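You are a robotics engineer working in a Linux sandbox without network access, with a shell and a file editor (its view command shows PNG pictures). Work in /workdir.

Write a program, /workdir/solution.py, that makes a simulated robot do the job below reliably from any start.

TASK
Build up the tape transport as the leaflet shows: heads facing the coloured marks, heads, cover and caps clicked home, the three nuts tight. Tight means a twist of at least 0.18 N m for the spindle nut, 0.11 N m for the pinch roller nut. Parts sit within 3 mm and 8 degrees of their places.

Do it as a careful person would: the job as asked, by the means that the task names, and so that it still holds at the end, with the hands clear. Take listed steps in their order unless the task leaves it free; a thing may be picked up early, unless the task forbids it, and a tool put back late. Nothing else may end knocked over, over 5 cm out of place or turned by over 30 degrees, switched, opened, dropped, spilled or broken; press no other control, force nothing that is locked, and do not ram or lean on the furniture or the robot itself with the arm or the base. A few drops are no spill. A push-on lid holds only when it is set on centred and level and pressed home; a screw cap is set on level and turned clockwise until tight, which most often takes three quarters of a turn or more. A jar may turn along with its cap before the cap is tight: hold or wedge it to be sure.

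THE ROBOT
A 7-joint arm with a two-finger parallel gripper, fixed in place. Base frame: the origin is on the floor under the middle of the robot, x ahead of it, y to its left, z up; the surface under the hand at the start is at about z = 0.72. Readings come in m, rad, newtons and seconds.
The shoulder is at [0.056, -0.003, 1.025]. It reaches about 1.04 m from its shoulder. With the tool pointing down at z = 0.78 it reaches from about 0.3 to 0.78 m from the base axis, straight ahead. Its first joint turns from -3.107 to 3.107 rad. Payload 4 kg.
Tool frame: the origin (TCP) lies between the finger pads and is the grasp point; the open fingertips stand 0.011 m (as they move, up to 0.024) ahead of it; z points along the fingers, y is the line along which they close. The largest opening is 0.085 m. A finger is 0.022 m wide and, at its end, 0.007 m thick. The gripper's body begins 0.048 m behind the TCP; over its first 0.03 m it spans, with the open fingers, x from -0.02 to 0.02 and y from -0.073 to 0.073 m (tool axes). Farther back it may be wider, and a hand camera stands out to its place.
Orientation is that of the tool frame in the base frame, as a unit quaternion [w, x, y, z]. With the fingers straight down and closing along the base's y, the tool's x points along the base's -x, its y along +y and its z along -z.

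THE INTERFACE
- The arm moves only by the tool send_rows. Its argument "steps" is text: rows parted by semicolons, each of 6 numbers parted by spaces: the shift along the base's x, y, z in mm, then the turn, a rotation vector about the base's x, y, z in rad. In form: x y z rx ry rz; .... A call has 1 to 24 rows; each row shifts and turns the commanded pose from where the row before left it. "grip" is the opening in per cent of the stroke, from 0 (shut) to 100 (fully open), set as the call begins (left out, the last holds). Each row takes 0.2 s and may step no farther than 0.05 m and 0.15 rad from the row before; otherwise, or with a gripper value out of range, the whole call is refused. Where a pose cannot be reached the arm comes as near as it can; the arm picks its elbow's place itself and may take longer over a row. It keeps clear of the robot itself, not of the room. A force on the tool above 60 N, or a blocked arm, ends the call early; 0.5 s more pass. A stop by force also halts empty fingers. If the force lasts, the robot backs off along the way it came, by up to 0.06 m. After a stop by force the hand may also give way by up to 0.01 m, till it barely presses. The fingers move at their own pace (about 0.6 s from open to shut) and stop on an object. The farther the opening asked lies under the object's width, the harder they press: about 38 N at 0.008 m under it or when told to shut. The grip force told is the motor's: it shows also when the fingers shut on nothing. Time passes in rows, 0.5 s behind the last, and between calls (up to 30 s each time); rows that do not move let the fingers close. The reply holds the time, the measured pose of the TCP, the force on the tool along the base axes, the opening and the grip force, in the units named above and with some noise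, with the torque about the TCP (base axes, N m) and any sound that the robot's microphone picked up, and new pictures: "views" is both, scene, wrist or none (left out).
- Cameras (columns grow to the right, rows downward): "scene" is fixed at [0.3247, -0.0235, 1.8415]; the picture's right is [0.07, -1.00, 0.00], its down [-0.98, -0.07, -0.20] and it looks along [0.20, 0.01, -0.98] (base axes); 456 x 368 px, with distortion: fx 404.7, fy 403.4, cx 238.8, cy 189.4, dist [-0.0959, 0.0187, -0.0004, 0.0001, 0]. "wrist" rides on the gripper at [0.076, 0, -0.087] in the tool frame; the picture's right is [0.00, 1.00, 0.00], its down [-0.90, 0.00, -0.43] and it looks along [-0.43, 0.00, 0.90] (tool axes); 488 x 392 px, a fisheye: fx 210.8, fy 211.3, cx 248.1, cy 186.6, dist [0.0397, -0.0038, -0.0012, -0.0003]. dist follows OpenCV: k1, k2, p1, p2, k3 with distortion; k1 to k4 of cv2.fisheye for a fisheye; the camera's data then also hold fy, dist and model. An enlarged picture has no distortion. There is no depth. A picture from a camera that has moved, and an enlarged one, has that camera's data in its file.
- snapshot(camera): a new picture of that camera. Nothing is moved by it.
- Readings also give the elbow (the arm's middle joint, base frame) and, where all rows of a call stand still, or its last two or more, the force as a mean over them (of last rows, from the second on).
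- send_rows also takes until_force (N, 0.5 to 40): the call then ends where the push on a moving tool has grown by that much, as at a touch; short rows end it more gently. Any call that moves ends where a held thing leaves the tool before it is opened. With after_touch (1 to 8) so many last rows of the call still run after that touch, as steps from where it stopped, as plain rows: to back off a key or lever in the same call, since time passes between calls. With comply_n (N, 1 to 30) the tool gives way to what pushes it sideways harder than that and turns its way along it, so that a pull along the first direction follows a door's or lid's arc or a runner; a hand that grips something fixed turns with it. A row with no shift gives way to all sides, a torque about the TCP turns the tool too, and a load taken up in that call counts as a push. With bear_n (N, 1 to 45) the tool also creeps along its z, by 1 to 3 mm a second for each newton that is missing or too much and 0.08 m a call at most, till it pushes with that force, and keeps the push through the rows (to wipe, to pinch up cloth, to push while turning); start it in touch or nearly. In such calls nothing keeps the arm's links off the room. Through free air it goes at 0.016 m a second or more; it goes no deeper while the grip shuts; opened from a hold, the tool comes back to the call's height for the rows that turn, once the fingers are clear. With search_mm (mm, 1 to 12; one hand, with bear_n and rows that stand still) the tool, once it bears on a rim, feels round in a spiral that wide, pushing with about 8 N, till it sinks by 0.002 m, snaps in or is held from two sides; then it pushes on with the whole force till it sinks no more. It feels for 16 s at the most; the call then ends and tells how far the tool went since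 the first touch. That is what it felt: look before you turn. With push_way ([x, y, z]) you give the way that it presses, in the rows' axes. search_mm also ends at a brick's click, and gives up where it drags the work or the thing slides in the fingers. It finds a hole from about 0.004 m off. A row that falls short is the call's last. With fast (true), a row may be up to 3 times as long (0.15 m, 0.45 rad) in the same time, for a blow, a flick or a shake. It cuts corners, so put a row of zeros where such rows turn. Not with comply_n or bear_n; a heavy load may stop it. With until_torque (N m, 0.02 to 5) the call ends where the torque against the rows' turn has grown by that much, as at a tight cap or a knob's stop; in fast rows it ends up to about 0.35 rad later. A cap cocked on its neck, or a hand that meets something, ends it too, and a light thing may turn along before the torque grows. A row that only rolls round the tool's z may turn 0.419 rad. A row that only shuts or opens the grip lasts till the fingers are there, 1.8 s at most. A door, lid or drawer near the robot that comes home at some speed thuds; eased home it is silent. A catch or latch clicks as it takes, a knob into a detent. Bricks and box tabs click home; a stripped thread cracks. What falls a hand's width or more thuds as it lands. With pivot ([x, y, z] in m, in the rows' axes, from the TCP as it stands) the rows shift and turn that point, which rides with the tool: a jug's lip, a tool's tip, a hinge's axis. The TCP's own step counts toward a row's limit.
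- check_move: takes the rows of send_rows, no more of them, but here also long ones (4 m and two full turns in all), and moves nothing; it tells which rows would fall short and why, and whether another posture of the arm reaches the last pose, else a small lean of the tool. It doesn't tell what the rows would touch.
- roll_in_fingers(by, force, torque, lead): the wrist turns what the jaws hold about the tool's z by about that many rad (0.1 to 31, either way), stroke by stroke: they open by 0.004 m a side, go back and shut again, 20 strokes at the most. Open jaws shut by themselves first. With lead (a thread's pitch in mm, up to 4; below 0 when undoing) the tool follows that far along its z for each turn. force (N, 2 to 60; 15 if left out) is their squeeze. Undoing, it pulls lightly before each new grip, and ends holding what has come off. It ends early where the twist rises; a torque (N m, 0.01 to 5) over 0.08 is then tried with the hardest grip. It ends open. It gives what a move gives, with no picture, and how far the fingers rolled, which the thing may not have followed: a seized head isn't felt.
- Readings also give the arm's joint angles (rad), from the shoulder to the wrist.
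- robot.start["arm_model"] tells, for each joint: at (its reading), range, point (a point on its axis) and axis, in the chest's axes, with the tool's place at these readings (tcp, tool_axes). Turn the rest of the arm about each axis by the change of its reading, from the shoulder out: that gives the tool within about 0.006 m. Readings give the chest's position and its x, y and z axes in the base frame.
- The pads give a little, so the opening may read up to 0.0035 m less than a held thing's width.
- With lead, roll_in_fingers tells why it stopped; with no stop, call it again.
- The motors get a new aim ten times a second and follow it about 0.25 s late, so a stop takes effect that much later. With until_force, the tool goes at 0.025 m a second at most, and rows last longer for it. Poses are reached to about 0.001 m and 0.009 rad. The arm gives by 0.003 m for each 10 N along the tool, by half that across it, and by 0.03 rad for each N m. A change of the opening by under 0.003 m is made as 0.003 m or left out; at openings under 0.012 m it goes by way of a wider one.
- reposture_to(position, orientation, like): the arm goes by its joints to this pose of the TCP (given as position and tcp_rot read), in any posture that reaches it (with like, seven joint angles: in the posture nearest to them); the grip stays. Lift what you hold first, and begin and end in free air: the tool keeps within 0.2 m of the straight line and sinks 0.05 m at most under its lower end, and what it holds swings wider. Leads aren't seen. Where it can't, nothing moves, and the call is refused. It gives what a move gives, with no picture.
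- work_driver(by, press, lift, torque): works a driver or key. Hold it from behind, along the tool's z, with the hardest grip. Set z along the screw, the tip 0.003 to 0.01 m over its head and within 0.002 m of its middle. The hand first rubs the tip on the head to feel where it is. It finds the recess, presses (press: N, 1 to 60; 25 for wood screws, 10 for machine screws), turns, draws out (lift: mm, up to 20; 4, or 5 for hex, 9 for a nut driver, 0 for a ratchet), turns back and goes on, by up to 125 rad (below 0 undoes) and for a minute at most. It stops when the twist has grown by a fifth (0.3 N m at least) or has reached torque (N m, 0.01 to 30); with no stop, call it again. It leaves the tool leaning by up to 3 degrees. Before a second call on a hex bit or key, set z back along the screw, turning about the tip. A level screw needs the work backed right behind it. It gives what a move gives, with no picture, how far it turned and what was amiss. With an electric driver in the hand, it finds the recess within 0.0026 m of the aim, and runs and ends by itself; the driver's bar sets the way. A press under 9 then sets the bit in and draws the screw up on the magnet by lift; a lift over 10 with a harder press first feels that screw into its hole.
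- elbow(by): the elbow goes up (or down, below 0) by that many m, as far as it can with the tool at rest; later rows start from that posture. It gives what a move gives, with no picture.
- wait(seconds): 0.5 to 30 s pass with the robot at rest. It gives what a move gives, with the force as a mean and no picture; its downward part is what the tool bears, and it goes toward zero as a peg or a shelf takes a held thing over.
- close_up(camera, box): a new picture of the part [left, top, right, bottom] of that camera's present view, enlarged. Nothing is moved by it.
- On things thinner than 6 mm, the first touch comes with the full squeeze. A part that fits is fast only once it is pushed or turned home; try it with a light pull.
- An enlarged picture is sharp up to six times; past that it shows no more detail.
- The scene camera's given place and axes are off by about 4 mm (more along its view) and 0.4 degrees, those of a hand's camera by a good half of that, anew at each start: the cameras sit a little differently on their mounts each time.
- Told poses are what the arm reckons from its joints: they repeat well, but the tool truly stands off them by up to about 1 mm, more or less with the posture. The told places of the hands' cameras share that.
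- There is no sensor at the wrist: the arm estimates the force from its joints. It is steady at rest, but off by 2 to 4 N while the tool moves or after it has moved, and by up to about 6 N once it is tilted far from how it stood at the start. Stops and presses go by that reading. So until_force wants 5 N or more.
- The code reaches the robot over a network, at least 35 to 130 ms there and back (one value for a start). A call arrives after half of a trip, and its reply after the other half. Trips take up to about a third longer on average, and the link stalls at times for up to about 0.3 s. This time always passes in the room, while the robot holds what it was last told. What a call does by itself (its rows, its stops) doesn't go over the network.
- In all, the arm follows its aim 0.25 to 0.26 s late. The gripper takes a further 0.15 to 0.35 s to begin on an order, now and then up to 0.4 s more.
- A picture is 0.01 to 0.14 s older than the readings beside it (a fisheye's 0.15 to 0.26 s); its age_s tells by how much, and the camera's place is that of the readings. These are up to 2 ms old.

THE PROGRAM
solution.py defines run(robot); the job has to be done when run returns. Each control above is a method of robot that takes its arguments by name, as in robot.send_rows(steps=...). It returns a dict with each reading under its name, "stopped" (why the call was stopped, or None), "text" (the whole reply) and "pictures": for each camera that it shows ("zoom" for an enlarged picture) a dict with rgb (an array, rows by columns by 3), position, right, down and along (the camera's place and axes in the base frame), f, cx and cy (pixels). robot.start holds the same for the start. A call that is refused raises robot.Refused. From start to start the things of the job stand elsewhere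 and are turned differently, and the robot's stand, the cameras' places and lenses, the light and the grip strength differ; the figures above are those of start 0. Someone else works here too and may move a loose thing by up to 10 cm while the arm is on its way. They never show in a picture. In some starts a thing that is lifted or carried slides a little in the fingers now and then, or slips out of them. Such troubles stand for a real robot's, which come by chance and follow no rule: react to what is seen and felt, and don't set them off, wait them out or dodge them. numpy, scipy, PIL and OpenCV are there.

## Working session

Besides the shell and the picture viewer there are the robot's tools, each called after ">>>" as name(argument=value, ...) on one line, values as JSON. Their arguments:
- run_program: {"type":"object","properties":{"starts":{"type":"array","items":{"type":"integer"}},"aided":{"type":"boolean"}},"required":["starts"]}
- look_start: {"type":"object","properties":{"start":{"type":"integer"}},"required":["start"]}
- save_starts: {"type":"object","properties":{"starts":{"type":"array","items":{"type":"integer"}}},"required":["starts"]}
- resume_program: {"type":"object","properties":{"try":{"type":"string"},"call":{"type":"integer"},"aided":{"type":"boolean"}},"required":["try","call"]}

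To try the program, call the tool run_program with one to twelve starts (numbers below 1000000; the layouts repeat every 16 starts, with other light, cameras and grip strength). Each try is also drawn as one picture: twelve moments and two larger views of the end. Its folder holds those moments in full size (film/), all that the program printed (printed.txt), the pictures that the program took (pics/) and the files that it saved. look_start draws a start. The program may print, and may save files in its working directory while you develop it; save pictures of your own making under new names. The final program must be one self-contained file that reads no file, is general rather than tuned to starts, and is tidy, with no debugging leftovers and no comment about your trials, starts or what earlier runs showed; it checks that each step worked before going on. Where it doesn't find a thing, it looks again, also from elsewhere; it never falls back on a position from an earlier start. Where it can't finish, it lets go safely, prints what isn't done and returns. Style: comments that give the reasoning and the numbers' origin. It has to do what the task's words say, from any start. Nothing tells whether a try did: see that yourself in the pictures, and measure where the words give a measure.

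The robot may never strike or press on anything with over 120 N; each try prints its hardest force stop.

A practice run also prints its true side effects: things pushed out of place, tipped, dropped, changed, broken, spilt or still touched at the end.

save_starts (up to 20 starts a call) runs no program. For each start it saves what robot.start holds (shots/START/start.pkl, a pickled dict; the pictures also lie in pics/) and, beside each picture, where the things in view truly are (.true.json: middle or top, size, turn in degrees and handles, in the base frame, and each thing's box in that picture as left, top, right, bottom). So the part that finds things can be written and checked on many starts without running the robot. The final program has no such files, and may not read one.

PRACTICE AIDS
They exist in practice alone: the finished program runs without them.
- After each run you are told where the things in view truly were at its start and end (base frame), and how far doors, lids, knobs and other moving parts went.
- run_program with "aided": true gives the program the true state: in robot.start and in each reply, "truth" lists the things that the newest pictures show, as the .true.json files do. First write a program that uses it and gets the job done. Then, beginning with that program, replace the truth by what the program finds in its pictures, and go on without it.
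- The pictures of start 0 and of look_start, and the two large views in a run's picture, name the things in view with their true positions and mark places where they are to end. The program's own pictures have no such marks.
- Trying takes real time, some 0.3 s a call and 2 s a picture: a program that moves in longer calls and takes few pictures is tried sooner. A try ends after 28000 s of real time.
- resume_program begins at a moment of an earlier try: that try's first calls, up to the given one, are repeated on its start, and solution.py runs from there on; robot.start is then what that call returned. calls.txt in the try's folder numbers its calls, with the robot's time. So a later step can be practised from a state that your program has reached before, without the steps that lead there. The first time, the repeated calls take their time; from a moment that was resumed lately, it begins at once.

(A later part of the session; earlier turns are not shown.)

```bash
cd /workdir; ls; ls dev; wc -l dev/m_*.py
```

```text
cand_025.py
cand_029.py
cand_033.py
dev
fallback_solution.py
pics
runs
shots
solution.py
start0
v
__pycache__
base.py
build.py
collect.py
data.py
deck.pkl
deck2.pkl
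devsol.sh
dragtest.py
drv.py
eyes.pkl
head.txt
lg.sh
logs.py
m_arm.py
m_bench.py
m_find.py
m_fit.py
m_geom.py
m_kinds.py
m_model.py
m_plan.py
m_view.py
m_work.py
meas_deck.py
meas_deck2.py
meas_parts.py
meas_parts2.py
measure.py
mess.py
mess2.py
offline.py
ortho.py
sheet.py
st.sh
stress.py
t_big.py
t_cand.py
t_chain.py
t_class.py
t_class2.py
t_col.py
t_cov.py
t_cov2.py
t_crops.py
t_deck.py
t_drag.py
t_drop.py
t_drop2.py
t_edges.py
t_find.py
t_flip.py
t_hand.py
t_headmodel.py
t_held.py
t_held2.py
t_held3.py
t_ins.py
t_insp.py
t_mosaic.py
t_one.py
t_pics.py
t_plan.py
t_rob.py
t_runinsp.py
t_sum.py
t_wall.py
tap.py
   140 dev/m_arm.py
   165 dev/m_bench.py
   391 dev/m_find.py
   105 dev/m_fit.py
   170 dev/m_geom.py
   168 dev/m_kinds.py
   125 dev/m_model.py
   243 dev/m_plan.py
    93 dev/m_view.py
   375 dev/m_work.py
  1975 total
```

```bash
cd /workdir/dev; cat m_find.py
```

```text
from m_kinds import *


# ---------------------------------------------------------------- finding parts in pictures
# A fit is scored by the share of its outline that the pictures bear out. Chance gives up to 0.25; a true fit gives
# 0.45 to 0.8, as faint edges are missed. The limits below lie between the two, lower where a second look follows.

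FINE = np.array([2.5, 2, 1.5, 1, 0.7]) * MM      # shrinking reaches for a fit that is nearly right


def enclosure(view, earlier, frame, spots, radius):
    """How fully (0 to 1) each spot (in the frame) is ringed by edges from 5 mm to the radius away, as a part's middle is.

    Edges that an earlier view from the same place shows as well don't count. The work is done on cells of 2 mm.
    """
    eye, level, far = frame.inverse()(view.camera.p), spots[..., 2].mean(), round(radius / (2 * MM))
    xs, ys = (eye[k] + np.arange(-300, 301) * MM for k in (0, 1))
    grid = frame(np.stack(np.broadcast_arrays(xs[:, None], ys[None, :], level), -1))
    now, before = (cv2.resize(edge_field(sample(v.rgb, v.project(grid)), 1.0, 1.2), (301, 301), interpolation=cv2.INTER_AREA)
                   if v else np.zeros((301, 301, 2), np.float32) for v in (view, earlier))
    around = []
    for a in np.arange(12) * np.pi / 6:
        across = np.float32([np.cos(2 * a), np.sin(2 * a)])
        fresh = now @ across - np.maximum(cv2.dilate(before @ across, np.ones((3, 3))), 0)
        ends = [tuple(np.round(far + r * np.array([np.cos(a), np.sin(a)])).astype(int).tolist()) for r in (2.5, far)]
        spoke = cv2.line(np.zeros((2 * far + 1,) * 2, np.uint8), *ends, 1)
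        around.append(cv2.dilate(fresh, spoke, borderType=cv2.BORDER_REPLICATE))
    weakest = np.sort(around, 0)[1:7].mean(0)
    on_level = (spots - eye)[..., 1::-1] * (eye[2] - level) / (eye[2] - spots[..., 2:])
    return sample(np.pad(weakest, 1), on_level / (2 * MM) + 151)


def matches(kind, turns, point, shifts, cell, view):
    """How well a part's outline matches the view's edges in each orientation (rows), at each shift from the point (columns).

    All are tried at once, as a sparse matrix of outlines times the view's shifted edge fields.
    """
    half, fine = int(1.15 * kind.radius / cell) + 1, max(2, round(cell / (0.9 * MM)))
    distance, sight = np.linalg.norm(view.camera.p - point), unit(view.camera.p - point)
    right = unit(np.cross(view.camera.R[:, 1], -sight))
    axes = np.c_[right, np.cross(right, sight), sight]

    def flatten(points):
        local = points @ axes
        return local[..., :2] / (1 - local[..., 2:] / distance) / cell

    slides = np.round(flatten(shifts)).astype(int)
    slide = np.abs(slides).max()
    ticks = np.arange(-(half + slide) * fine, (half + slide) * fine + 1) * cell / fine
    rgb = sample(view.rgb, view.project(point + ticks[None, :, None] * axes[:, 0] + ticks[:, None, None] * axes[:, 1]))
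    field = edge_field(rgb, 0.9, 0.55 * fine)[::fine, ::fine]
    shifted = np.lib.stride_tricks.sliding_window_view(field, (2 * slide + 1,) * 2, (0, 1)).reshape(-1, (2 * slide + 1) ** 2)
    points, tangents = kind.sketch(sight @ turns) @ turns.transpose(0, 2, 1)
    column, row = np.clip(np.round(flatten(points)).astype(int) + half, 0, 2 * half).transpose(2, 0, 1)
    u, v = unit(tangents @ axes[:, :2]).transpose(2, 0, 1)
    index = 2 * (row * (2 * half + 1) + column)
    outlines = sparse.csr_matrix(((np.stack([v * v - u * u, -2 * u * v], 2) / u.shape[1]).astype(np.float32).ravel(),
                                  np.stack([index, index + 1], 2).ravel(), np.arange(len(turns) + 1) * 2 * u.shape[1]),
                                 (len(turns), len(shifted)))
    return (outlines @ shifted)[:, (slides[:, 1] + slide) * (2 * slide + 1) + slides[:, 0] + slide]


def search(kind, turns, point, reach, floor, views, count=2):
    """The likeliest poses of a part whose middle is within reach of the point and whose lowest point is in the floor's range."""
    cell = max(1.3 * MM, kind.radius / 14)
    steps = np.arange(-np.ceil(reach / cell), np.ceil(reach / cell) + 1) * cell
    under = -((kind.shape.points[::3] - kind.middle) @ turns[:, 2].T).min(0)
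    heights = np.arange(floor[0] + under.min(), floor[1] + under.max() + cell, 1.5 * cell)
    best, middles = np.full(len(turns), -9.0), np.zeros((len(turns), 3))
    # Taken in layers and batches, the tables stay under 20 MB.
    for layer, batch in itertools.product(np.array_split(heights, len(heights) // 9 + 1),
                                          np.array_split(np.arange(len(turns)), len(turns) // 900 + 1)):
        centre, shifts = np.r_[point[:2], layer.mean()], lattice(steps, steps, layer - layer.mean())
        total = sum(matches(kind, turns[batch], centre, shifts, cell, view) for view in views) / len(views)
        lowest = layer[None, :] - under[batch, None]
        total[np.tile((lowest < floor[0] - cell) | (lowest > floor[1] + cell), len(steps) ** 2)] = -8
        better = total.max(1) > best[batch]
        best[batch[better]], middles[batch[better]] = total.max(1)[better], centre + shifts[total.argmax(1)[better]]
    found = []
    for _ in range(min(count, len(turns))):
        i = np.argmax(best)
        found.append((best[i], Pose(turns[i], middles[i] - turns[i] @ kind.middle)))
        best[np.einsum("nij,ij->n", turns, turns[i]) > 1 + 2 * np.cos(0.5)] = -9
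    return found


def tones(rgb, white):
    c = np.log(rgb / white + 0.05)
    return np.stack([c[..., 0] - c[..., 1], (c[..., 0] + c[..., 1]) / 2 - c[..., 2], c.mean(-1)], -1)


def likeness(name, pose, views, white):
    """How well (0 to 1) the painted faces have this part's colour. Glare pales level faces, so the richest samples count."""
    kind, tone = LOOKS[name]
    samples = []
    for view in views:
        points = pose(kind.paint[~kind.shape.hides(kind.paint, pose.inverse()(view.camera.p))])
        points = points[view.shows(points)]
        if len(points):
            samples.append(tones(sample(view.rgb, view.project(points)), white))
    # A reel table on its top and a head on its back show only bare metal, and steep sides that mirror what is round them.
    if sum(map(len, samples)) < 4 or (kind is HEAD and pose.R[2, 0] < -0.8):
        return 0.5
    samples = np.vstack(samples)
    rich = np.linalg.norm(samples[:, :2], axis=1)
    seen = np.r_[np.median(samples[rich >= np.percentile(rich, 65), :2], 0), np.percentile(samples[:, 2], 75)]
    return 1 / (1 + np.sum(((seen - tone) / [0.35, 0.65, 1.0]) ** 2) ** 2)


def back_to_front(name, pose, view, white):
    """Whether a head has its colour where its bare metal face should be, rather than as far towards its back."""
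    tone, colour = np.array(LOOKS[name][1][:2]), []
    for x in (-9.2, 8.1):
        points = np.vstack([lattice(x, (-8.9, 8.9), range(3, 20, 4)), lattice(x, (-4, 0, 4), (0.1, 21.9))]) * MM
        points = pose(points[~HEAD.shape.hides(points, pose.inverse()(view.camera.p))])
        points = points[view.shows(points)]
        if len(points) < 3:
            return False
        colour.append(np.median(tones(sample(view.rgb, view.project(points)), white)[:, :2] @ tone) / (tone @ tone))
    return colour[0] > colour[1] + 0.2


def evidence(kind, pose, views):
    """The length of outline (mm a view) that the pictures bear out beyond chance, and the share of it."""
    found = np.concatenate([support(kind.shape, pose, view) for view in views])
    return np.sum(found - 0.25) * kind.shape.step / len(views), found.sum() / max(len(found), 20)


def jiggled(kind, pose, views):
    """Bevels show as double edges that a fit can stick on, so it is restarted from all round while that helps."""
    size = max(1.5 * MM, kind.radius / 9)
    best = evidence(kind, pose, views)[0]
    for _ in range(3):
        before = best
        for step in np.vstack([np.eye(6), -np.eye(6)]) * np.repeat([size, 0.09], 3):
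            R = pose.R @ turn(step[3:])
            trial = refine(kind.shape, Pose(R, pose(kind.middle + step[:3]) - R @ kind.middle), views,
                           np.geomspace(0.8 * size, 0.7 * MM, 6), (0.004, 0.15))
            if (length := evidence(kind, trial, views)[0]) > best:
                best, pose = length, trial
        if best < 1.03 * before:
            break
    return pose


def best_pose(kind, poses, views):
    """The best fit from these first guesses. A head's body is nearly square, so its quarter turns are tried as well."""
    if kind is HEAD:
        turns = [turn(UP * quarter * np.pi / 2) for quarter in (1, 2, 3)]
        poses = poses + [poses[0] * Pose(R, (X - R @ X) * x * MM) for R in turns for x in (0, 1.5)]
    poses = [refine(kind.shape, pose, views, FINE, (0.003, 0.1)) for pose in poses]
    poses = sorted(poses, key=lambda pose: -evidence(kind, pose, views)[0])[:3]
    return max((jiggled(kind, pose, views) for pose in poses), key=lambda pose: evidence(kind, pose, views)[0])


SMALL = [name for name in LOOKS if name != "head cover"]


class Finder:
    """Keeps the bench's list of loose parts true to what the hand's camera sees."""

    def __init__(self, bench):
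        self.bench = bench
        self.first_views = {}    # the survey's view from each station
        self.doubtful = []
        self.lost = None         # where a part left the fingers and where it had lain, until it is found again

    def floor(self, point, radius):
        """The lowest and highest level that a part lying about here can rest on, be it on another part or a cord."""
        deck = self.bench.deck
        around = deck.inverse()(point) + np.vstack([circle(radius, 0), circle(radius / 2, 0)])
        levels = ground(around[:, 0], around[:, 1]) + deck.p[2]
        outlines = [part.pose(part.kind.shape.points) for part in self.bench.parts]
        tops = [points[:, 2].max() for points in outlines if np.linalg.norm((points - point)[:, :2], axis=1).min() < radius / 2]
        return levels.min() - MM, max(levels.max(), *tops, 0) + 4 * MM

    def sunk(self, kind, pose):
        """How deep a part at this pose would be in the deck or the leaflet."""
        balls = np.c_[kind.shape.points, np.zeros(len(kind.shape.points))]
        return max(0.0, -self.bench.clearance(balls, pose, self.bench.fixtures()[2:]))

    def identify(self, point, views, names, reach=0.009):
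        """The best of the named parts about this point that isn't listed yet, scored by its edges and its colour, or None."""
        best = None
        for kind in dict.fromkeys(LOOKS[name][0] for name in names):
            floor, fits = self.floor(point, kind.radius + reach), []
            reaches = np.geomspace(max(2.5 * MM, kind.radius / 8), 0.7 * MM, 10)
            for turns, favour in ((kind.resting, 1.1), (kind.askew, 1.0)):
                for _, pose in search(kind, turns, point, reach, floor, views, 6 if kind in (HEAD, COVER) else 2):
                    pose = refine(kind.shape, pose, views, reaches[::2], (0.004, 0.15))
                    if self.part_at(pose(kind.middle)) is None:
                        fits.append((favour * evidence(kind, pose, views)[0], favour, pose))
            polished = []
            for _, favour, pose in sorted(fits, key=lambda fit: -fit[0])[:3 if kind in (HEAD, COVER) else 1]:
                pose = refine(kind.shape, pose.shifted(UP * self.sunk(kind, pose)), views, reaches[2:], (0.004, 0.15))
                length, share = evidence(kind, pose, views)
                # The deck's markings and the leaflet's pictures can pass for parts, but only for ones sunk into them.
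                if self.sunk(kind, pose) < 5 * MM:
                    polished.append((favour * length, share, pose))
            if not polished:
                continue
            length, share, pose = max(polished, key=lambda fit: fit[0])
            for name in (name for name in names if LOOKS[name][0] is kind):
                like = likeness(name, pose, views, self.bench.white)
                merit = max(length, 0) ** 0.5 * share ** 2 * like
                if share > 0.3 and like > 0.1 and (best is None or merit > best[0]):
                    best = merit, Part(name, pose, share * like ** 0.25)

    def showing(self, views, point, radius):
        """The nearest views that show most of what lies round a point."""
        ring = point + circle(radius, 0.004, 8)
        views = sorted(views, key=lambda view: np.linalg.norm(view.camera.p - point))
        return [view for view in views if view.shows(ring).sum() >= 6][:4]

    def suspects(self, views, least, earlier=None, radius=0.02):
        """Places in these views where a small part seems to lie, the likeliest first.

        Given earlier views from the same places, only what has come since counts, and it may lie on another part.
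        """
        deck, corner = self.bench.deck, np.array([-370, -540]) * MM
        x, y = np.meshgrid(corner[0] + np.arange(385) * 2 * MM, corner[1] + np.arange(495) * 2 * MM, indexing="ij")
        levels = ground(x, y)
        for part in self.bench.parts if earlier else []:
            points = deck.inverse()(part.pose(part.kind.shape.points))
            footprint = cv2.convexHull(np.round((points[:, :2] - corner)[:, ::-1] / (2 * MM)).astype(np.int32))
            levels = np.maximum(levels, cv2.fillConvexPoly(levels.copy(), footprint, points[:, 2].max()))
        spots = np.dstack([x, y, levels + 10 * MM])
        coarse, total, weights = deck(spots[::3, ::3]), 0, 0.3
        for view, before in itertools.zip_longest(views, earlier or []):
            # A place counts where it is seen free and from within 45 degrees of straight above.
            seen = unit(view.camera.p - coarse)[..., 2] > 0.7
            for each in filter(None, (view, before)):
                seen[seen] = each.shows(coarse[seen] + UP * 0.006, 20)
            weight = cv2.resize(cv2.erode(seen.astype(np.float32), np.ones((3, 3))), x.shape[::-1])
            total, weights = total + weight * enclosure(view, before, deck, spots, radius), weights + weight
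        ringed = cv2.GaussianBlur(total / weights, (0, 0), 1.5)
        peaks = (ringed == cv2.dilate(ringed, np.ones((15, 15)))) & (ringed > least)
        return deck(spots[peaks][np.argsort(-ringed[peaks])])

    def cover_suspects(self, views, turns):
        """The cover is too long to be ringed by edges, so its outline is slid over everything, tile by tile."""
        found = []
        for x, y, _ in lattice(np.arange(-300, 301, 100), np.arange(-400, 401, 100), 0) * MM:
            point = self.bench.deck(np.array([x, y, ground(x, y) + 0.015]))
            near = self.showing(views, point, 0.05)
            for match, pose in search(COVER, turns, point, 0.052, self.floor(point, 0.07), near) if near else []:
                if match > 0.2 and (seeing := self.showing(views, pose.p, 0.05)):
                    pose = refine(COVER.shape, pose, seeing, np.geomspace(8, 1.5, 6) * MM, (0.006, 0.15))
                    merit = evidence(COVER, pose, seeing)[0] * likeness("head cover", pose, seeing, self.bench.white)
                    found.append((merit * len(seeing) / (len(seeing) + 1), pose(COVER.middle)))
        return [point for _, point in sorted(found, key=lambda fit: -fit[0])[:4]]

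    def part_at(self, point):
        for part in self.bench.parts:
            inside = part.kind.shape.gap(part.pose.inverse()(point[None]), np.zeros(1)) < 3 * MM
            if inside or np.linalg.norm(point - part.middle) < 0.3 * part.kind.radius:
                return part
        return None

    def sweep(self, views, points, names):
        """For each of the points that no known part explains: the best of the named parts there, or None."""
        found = []
        for point in points:
            near = self.showing(views, point, 0.02)
            if near and self.part_at(point) is None:
                found.append((point, self.identify(point, near, names, 0.014 if "head cover" in names else 0.009)))
        return found

    def survey(self):
        """Lists the parts on the board and the desk. Their names are first guesses, to be confirmed from close by."""
        deck, parts, views = self.bench.deck, self.bench.parts, self.bench.overview(STATIONS)
        self.first_views = dict(zip(STATIONS, views))
        covers = [part for _, part in self.sweep(views, self.cover_suspects(views, COVER.resting), ["head cover"]) if part]
        parts += sorted(covers, key=lambda part: -part.score)[:1]
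        points = [point for point in self.suspects(views, 0.3) if ground(*deck.inverse()(point)[:2]) < 0]
        for point, part in self.sweep(views, points[:15], SMALL):
            if part and part.score > 0.4:
                parts.append(part)
            else:
                self.doubtful.append(point)

    def laid_flat(self, part, views):
        """A part that lies nearly flat on one level lies quite flat, which settles what the pictures show least well."""
        kind, pose, deck = part.kind, part.pose, self.bench.deck
        up = max(kind.rests, key=lambda up: up @ pose.R[2])
        points = deck.inverse()(pose(kind.shape.points))
        levels = ground(points[:, 0], points[:, 1])
        if angle(up, pose.R[2]) > 0.18 or np.ptp(levels) > 0 or abs(points[:, 2].min() - levels[0]) > 2 * MM:
            return pose
        R = swing(pose.R @ up, UP) @ pose.R
        flat = refine(kind.shape, Pose(R, part.middle - R @ kind.middle), views, np.array([1.2, 1, 0.7]) * MM,
                      (0.003, 0.003, 0.003, 1e-4, 1e-4, 0.1))
        return flat if evidence(kind, flat, views)[1] > 0.87 * evidence(kind, pose, views)[1] else pose

    def cords_round(self, part, views):
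        """Points of the coloured leads and plugs near a part: those that look vivid in every view that shows them."""
        deck, span = self.bench.deck, np.arange(-1, 1.01, 0.04) * (part.kind.radius + 0.03)
        points = deck(lattice(span, span, np.arange(2, 15, 2) * MM) + np.r_[deck.inverse()(part.middle)[:2], DESK_LEVEL * MM])
        points = points[ground(*deck.inverse()(points).T[:2]) < (DESK_LEVEL + 1) * MM]
        votes, back = np.zeros(len(points)), part.pose.inverse()
        for view in views if len(points) else []:
            seen = view.shows(points) & ~part.kind.shape.hides(back(points), back(view.camera.p), 2 * MM)
            red, yellow, _ = tones(sample(view.rgb, view.project(points)), self.bench.white).T
            # The desk is grey and the board brown, (0.35, 0.5) on these scales.
            votes += seen * np.where(np.hypot(red - 0.2, 0.7 * (yellow - 0.3)) > 0.6, 1, -len(views))
        return points[votes >= 2]

    def inspect(self, point, name):
        """Looks closely at a place where the named part is expected, and lists whatever part really lies there."""
        bench, known = self.bench, self.part_at(point)
        views = bench.close_views(point, LOOKS[name][0].radius)
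        known = known if known and not known.fitted else None
        if known:
            bench.parts.remove(known)
        expected = known is not None and known.name == name
        # A reel table's hub can pass for a roller, so a part that turns up unexpectedly has to beat all others.
        # The name sought comes first, which settles a tie.
        rivals = [name] + [other for other in SMALL if other != name and name in SMALL]
        part = self.identify(point, views, [name], 0.014) if expected else None
        if part is None or part.score < 0.55:
            second = self.identify(point, views, rivals, 0.014 if name in SMALL else 0.03)
            part = second if name in SMALL or part is None or (second and second.score > part.score) else part
        if part is None and known and known.inspected:
            part = known      # put down in a pose that isn't searched for, it may still fit as it was left
        if part is None:
            return None
        part.pose = best_pose(part.kind, [part.pose] + ([known.pose] if known and known.kind is part.kind else []), views)
        colours = {other: likeness(other, part.pose, views, bench.white) for other in rivals + [part.name]
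                   if LOOKS[other][0] is part.kind}
        part.name = max(colours, key=colours.get)
        part.score = evidence(part.kind, part.pose, views)[1] * colours[part.name] ** 0.25
        if part.score < (0.43 if part.name == name else 0.48) or self.part_at(part.middle):
            return None
        # A nut is taken to be the way up that it was left, or else upright; its post will tell if it isn't.
        top = known.pose.z if known and known.inspected and known.name == part.name else UP
        if part.kind in (PINCH_NUT, SPINDLE_NUT) and part.pose.z @ top < 0:
            part.pose = part.kind.flipped(part.pose)
        part.pose, part.inspected = self.laid_flat(part, views), True
        bench.parts.append(part)
        bench.cords = self.cords_round(part, views)
        return part

    def leads(self, name):
        """Places worth a close look for the named part. Each list is drawn up only when the ones before have failed."""
        def loose():
            return [part for part in self.bench.parts if not part.fitted and (part.name in SMALL) == (name in SMALL)]

        def unexplained(stations, compare=True):
            views = self.bench.overview(stations)
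            if name not in SMALL:
                points = self.cover_suspects(views, np.vstack([COVER.resting, spun(COVER.rests[1:], 48)]))
            elif compare:
                # Grain and shadows give less than 0.1 here, a part that is new 0.15 to 0.5.
                points = self.suspects(views, 0.1, [self.first_views[at] for at in stations], max(0.02, LOOKS[name][0].radius))
            else:
                points = self.suspects(views, 0.2)

            def promise(lead):
                point, part = lead
                return (part.score if part else 0) + 0.3 * (self.part_at(point - UP * 0.012) is None)

            return [point for point, _ in sorted(self.sweep(views, points[:32], [name]), key=promise, reverse=True)[:8]]

        def round_about(point):
            # Moved or dropped, a part is most likely still within a hand's width or two of where it was.
            nearest = sorted(STATIONS, key=lambda at: np.linalg.norm(self.bench.deck.inverse()(point)[:2] / MM - at))[:4]
            return unexplained([at for at in STATIONS if at in nearest])

        # A dropped part may lie in the way of its twin, so it is looked for first.
        if self.lost:
            yield from round_about(self.lost[0])
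            yield self.lost[1]
            yield from unexplained(STATIONS)
        for part in sorted(loose(), key=lambda part: (not part.inspected, -part.score)):
            if part.name == name:
                yield part.middle
                yield from round_about(part.middle)
        while self.doubtful and name in SMALL:
            yield self.doubtful.pop(0)
        yield from [part.middle for part in sorted(loose(), key=lambda part: part.score) if not part.inspected]
        yield from unexplained(STATIONS)
        yield from unexplained([(x - 60, y + 90) for x, y in STATIONS], compare=False)

    def locate(self, name):
        for point in self.leads(name):
            part = self.inspect(point, name)
            if part and part.name == name:
                self.lost = None
                return part
        return None
```

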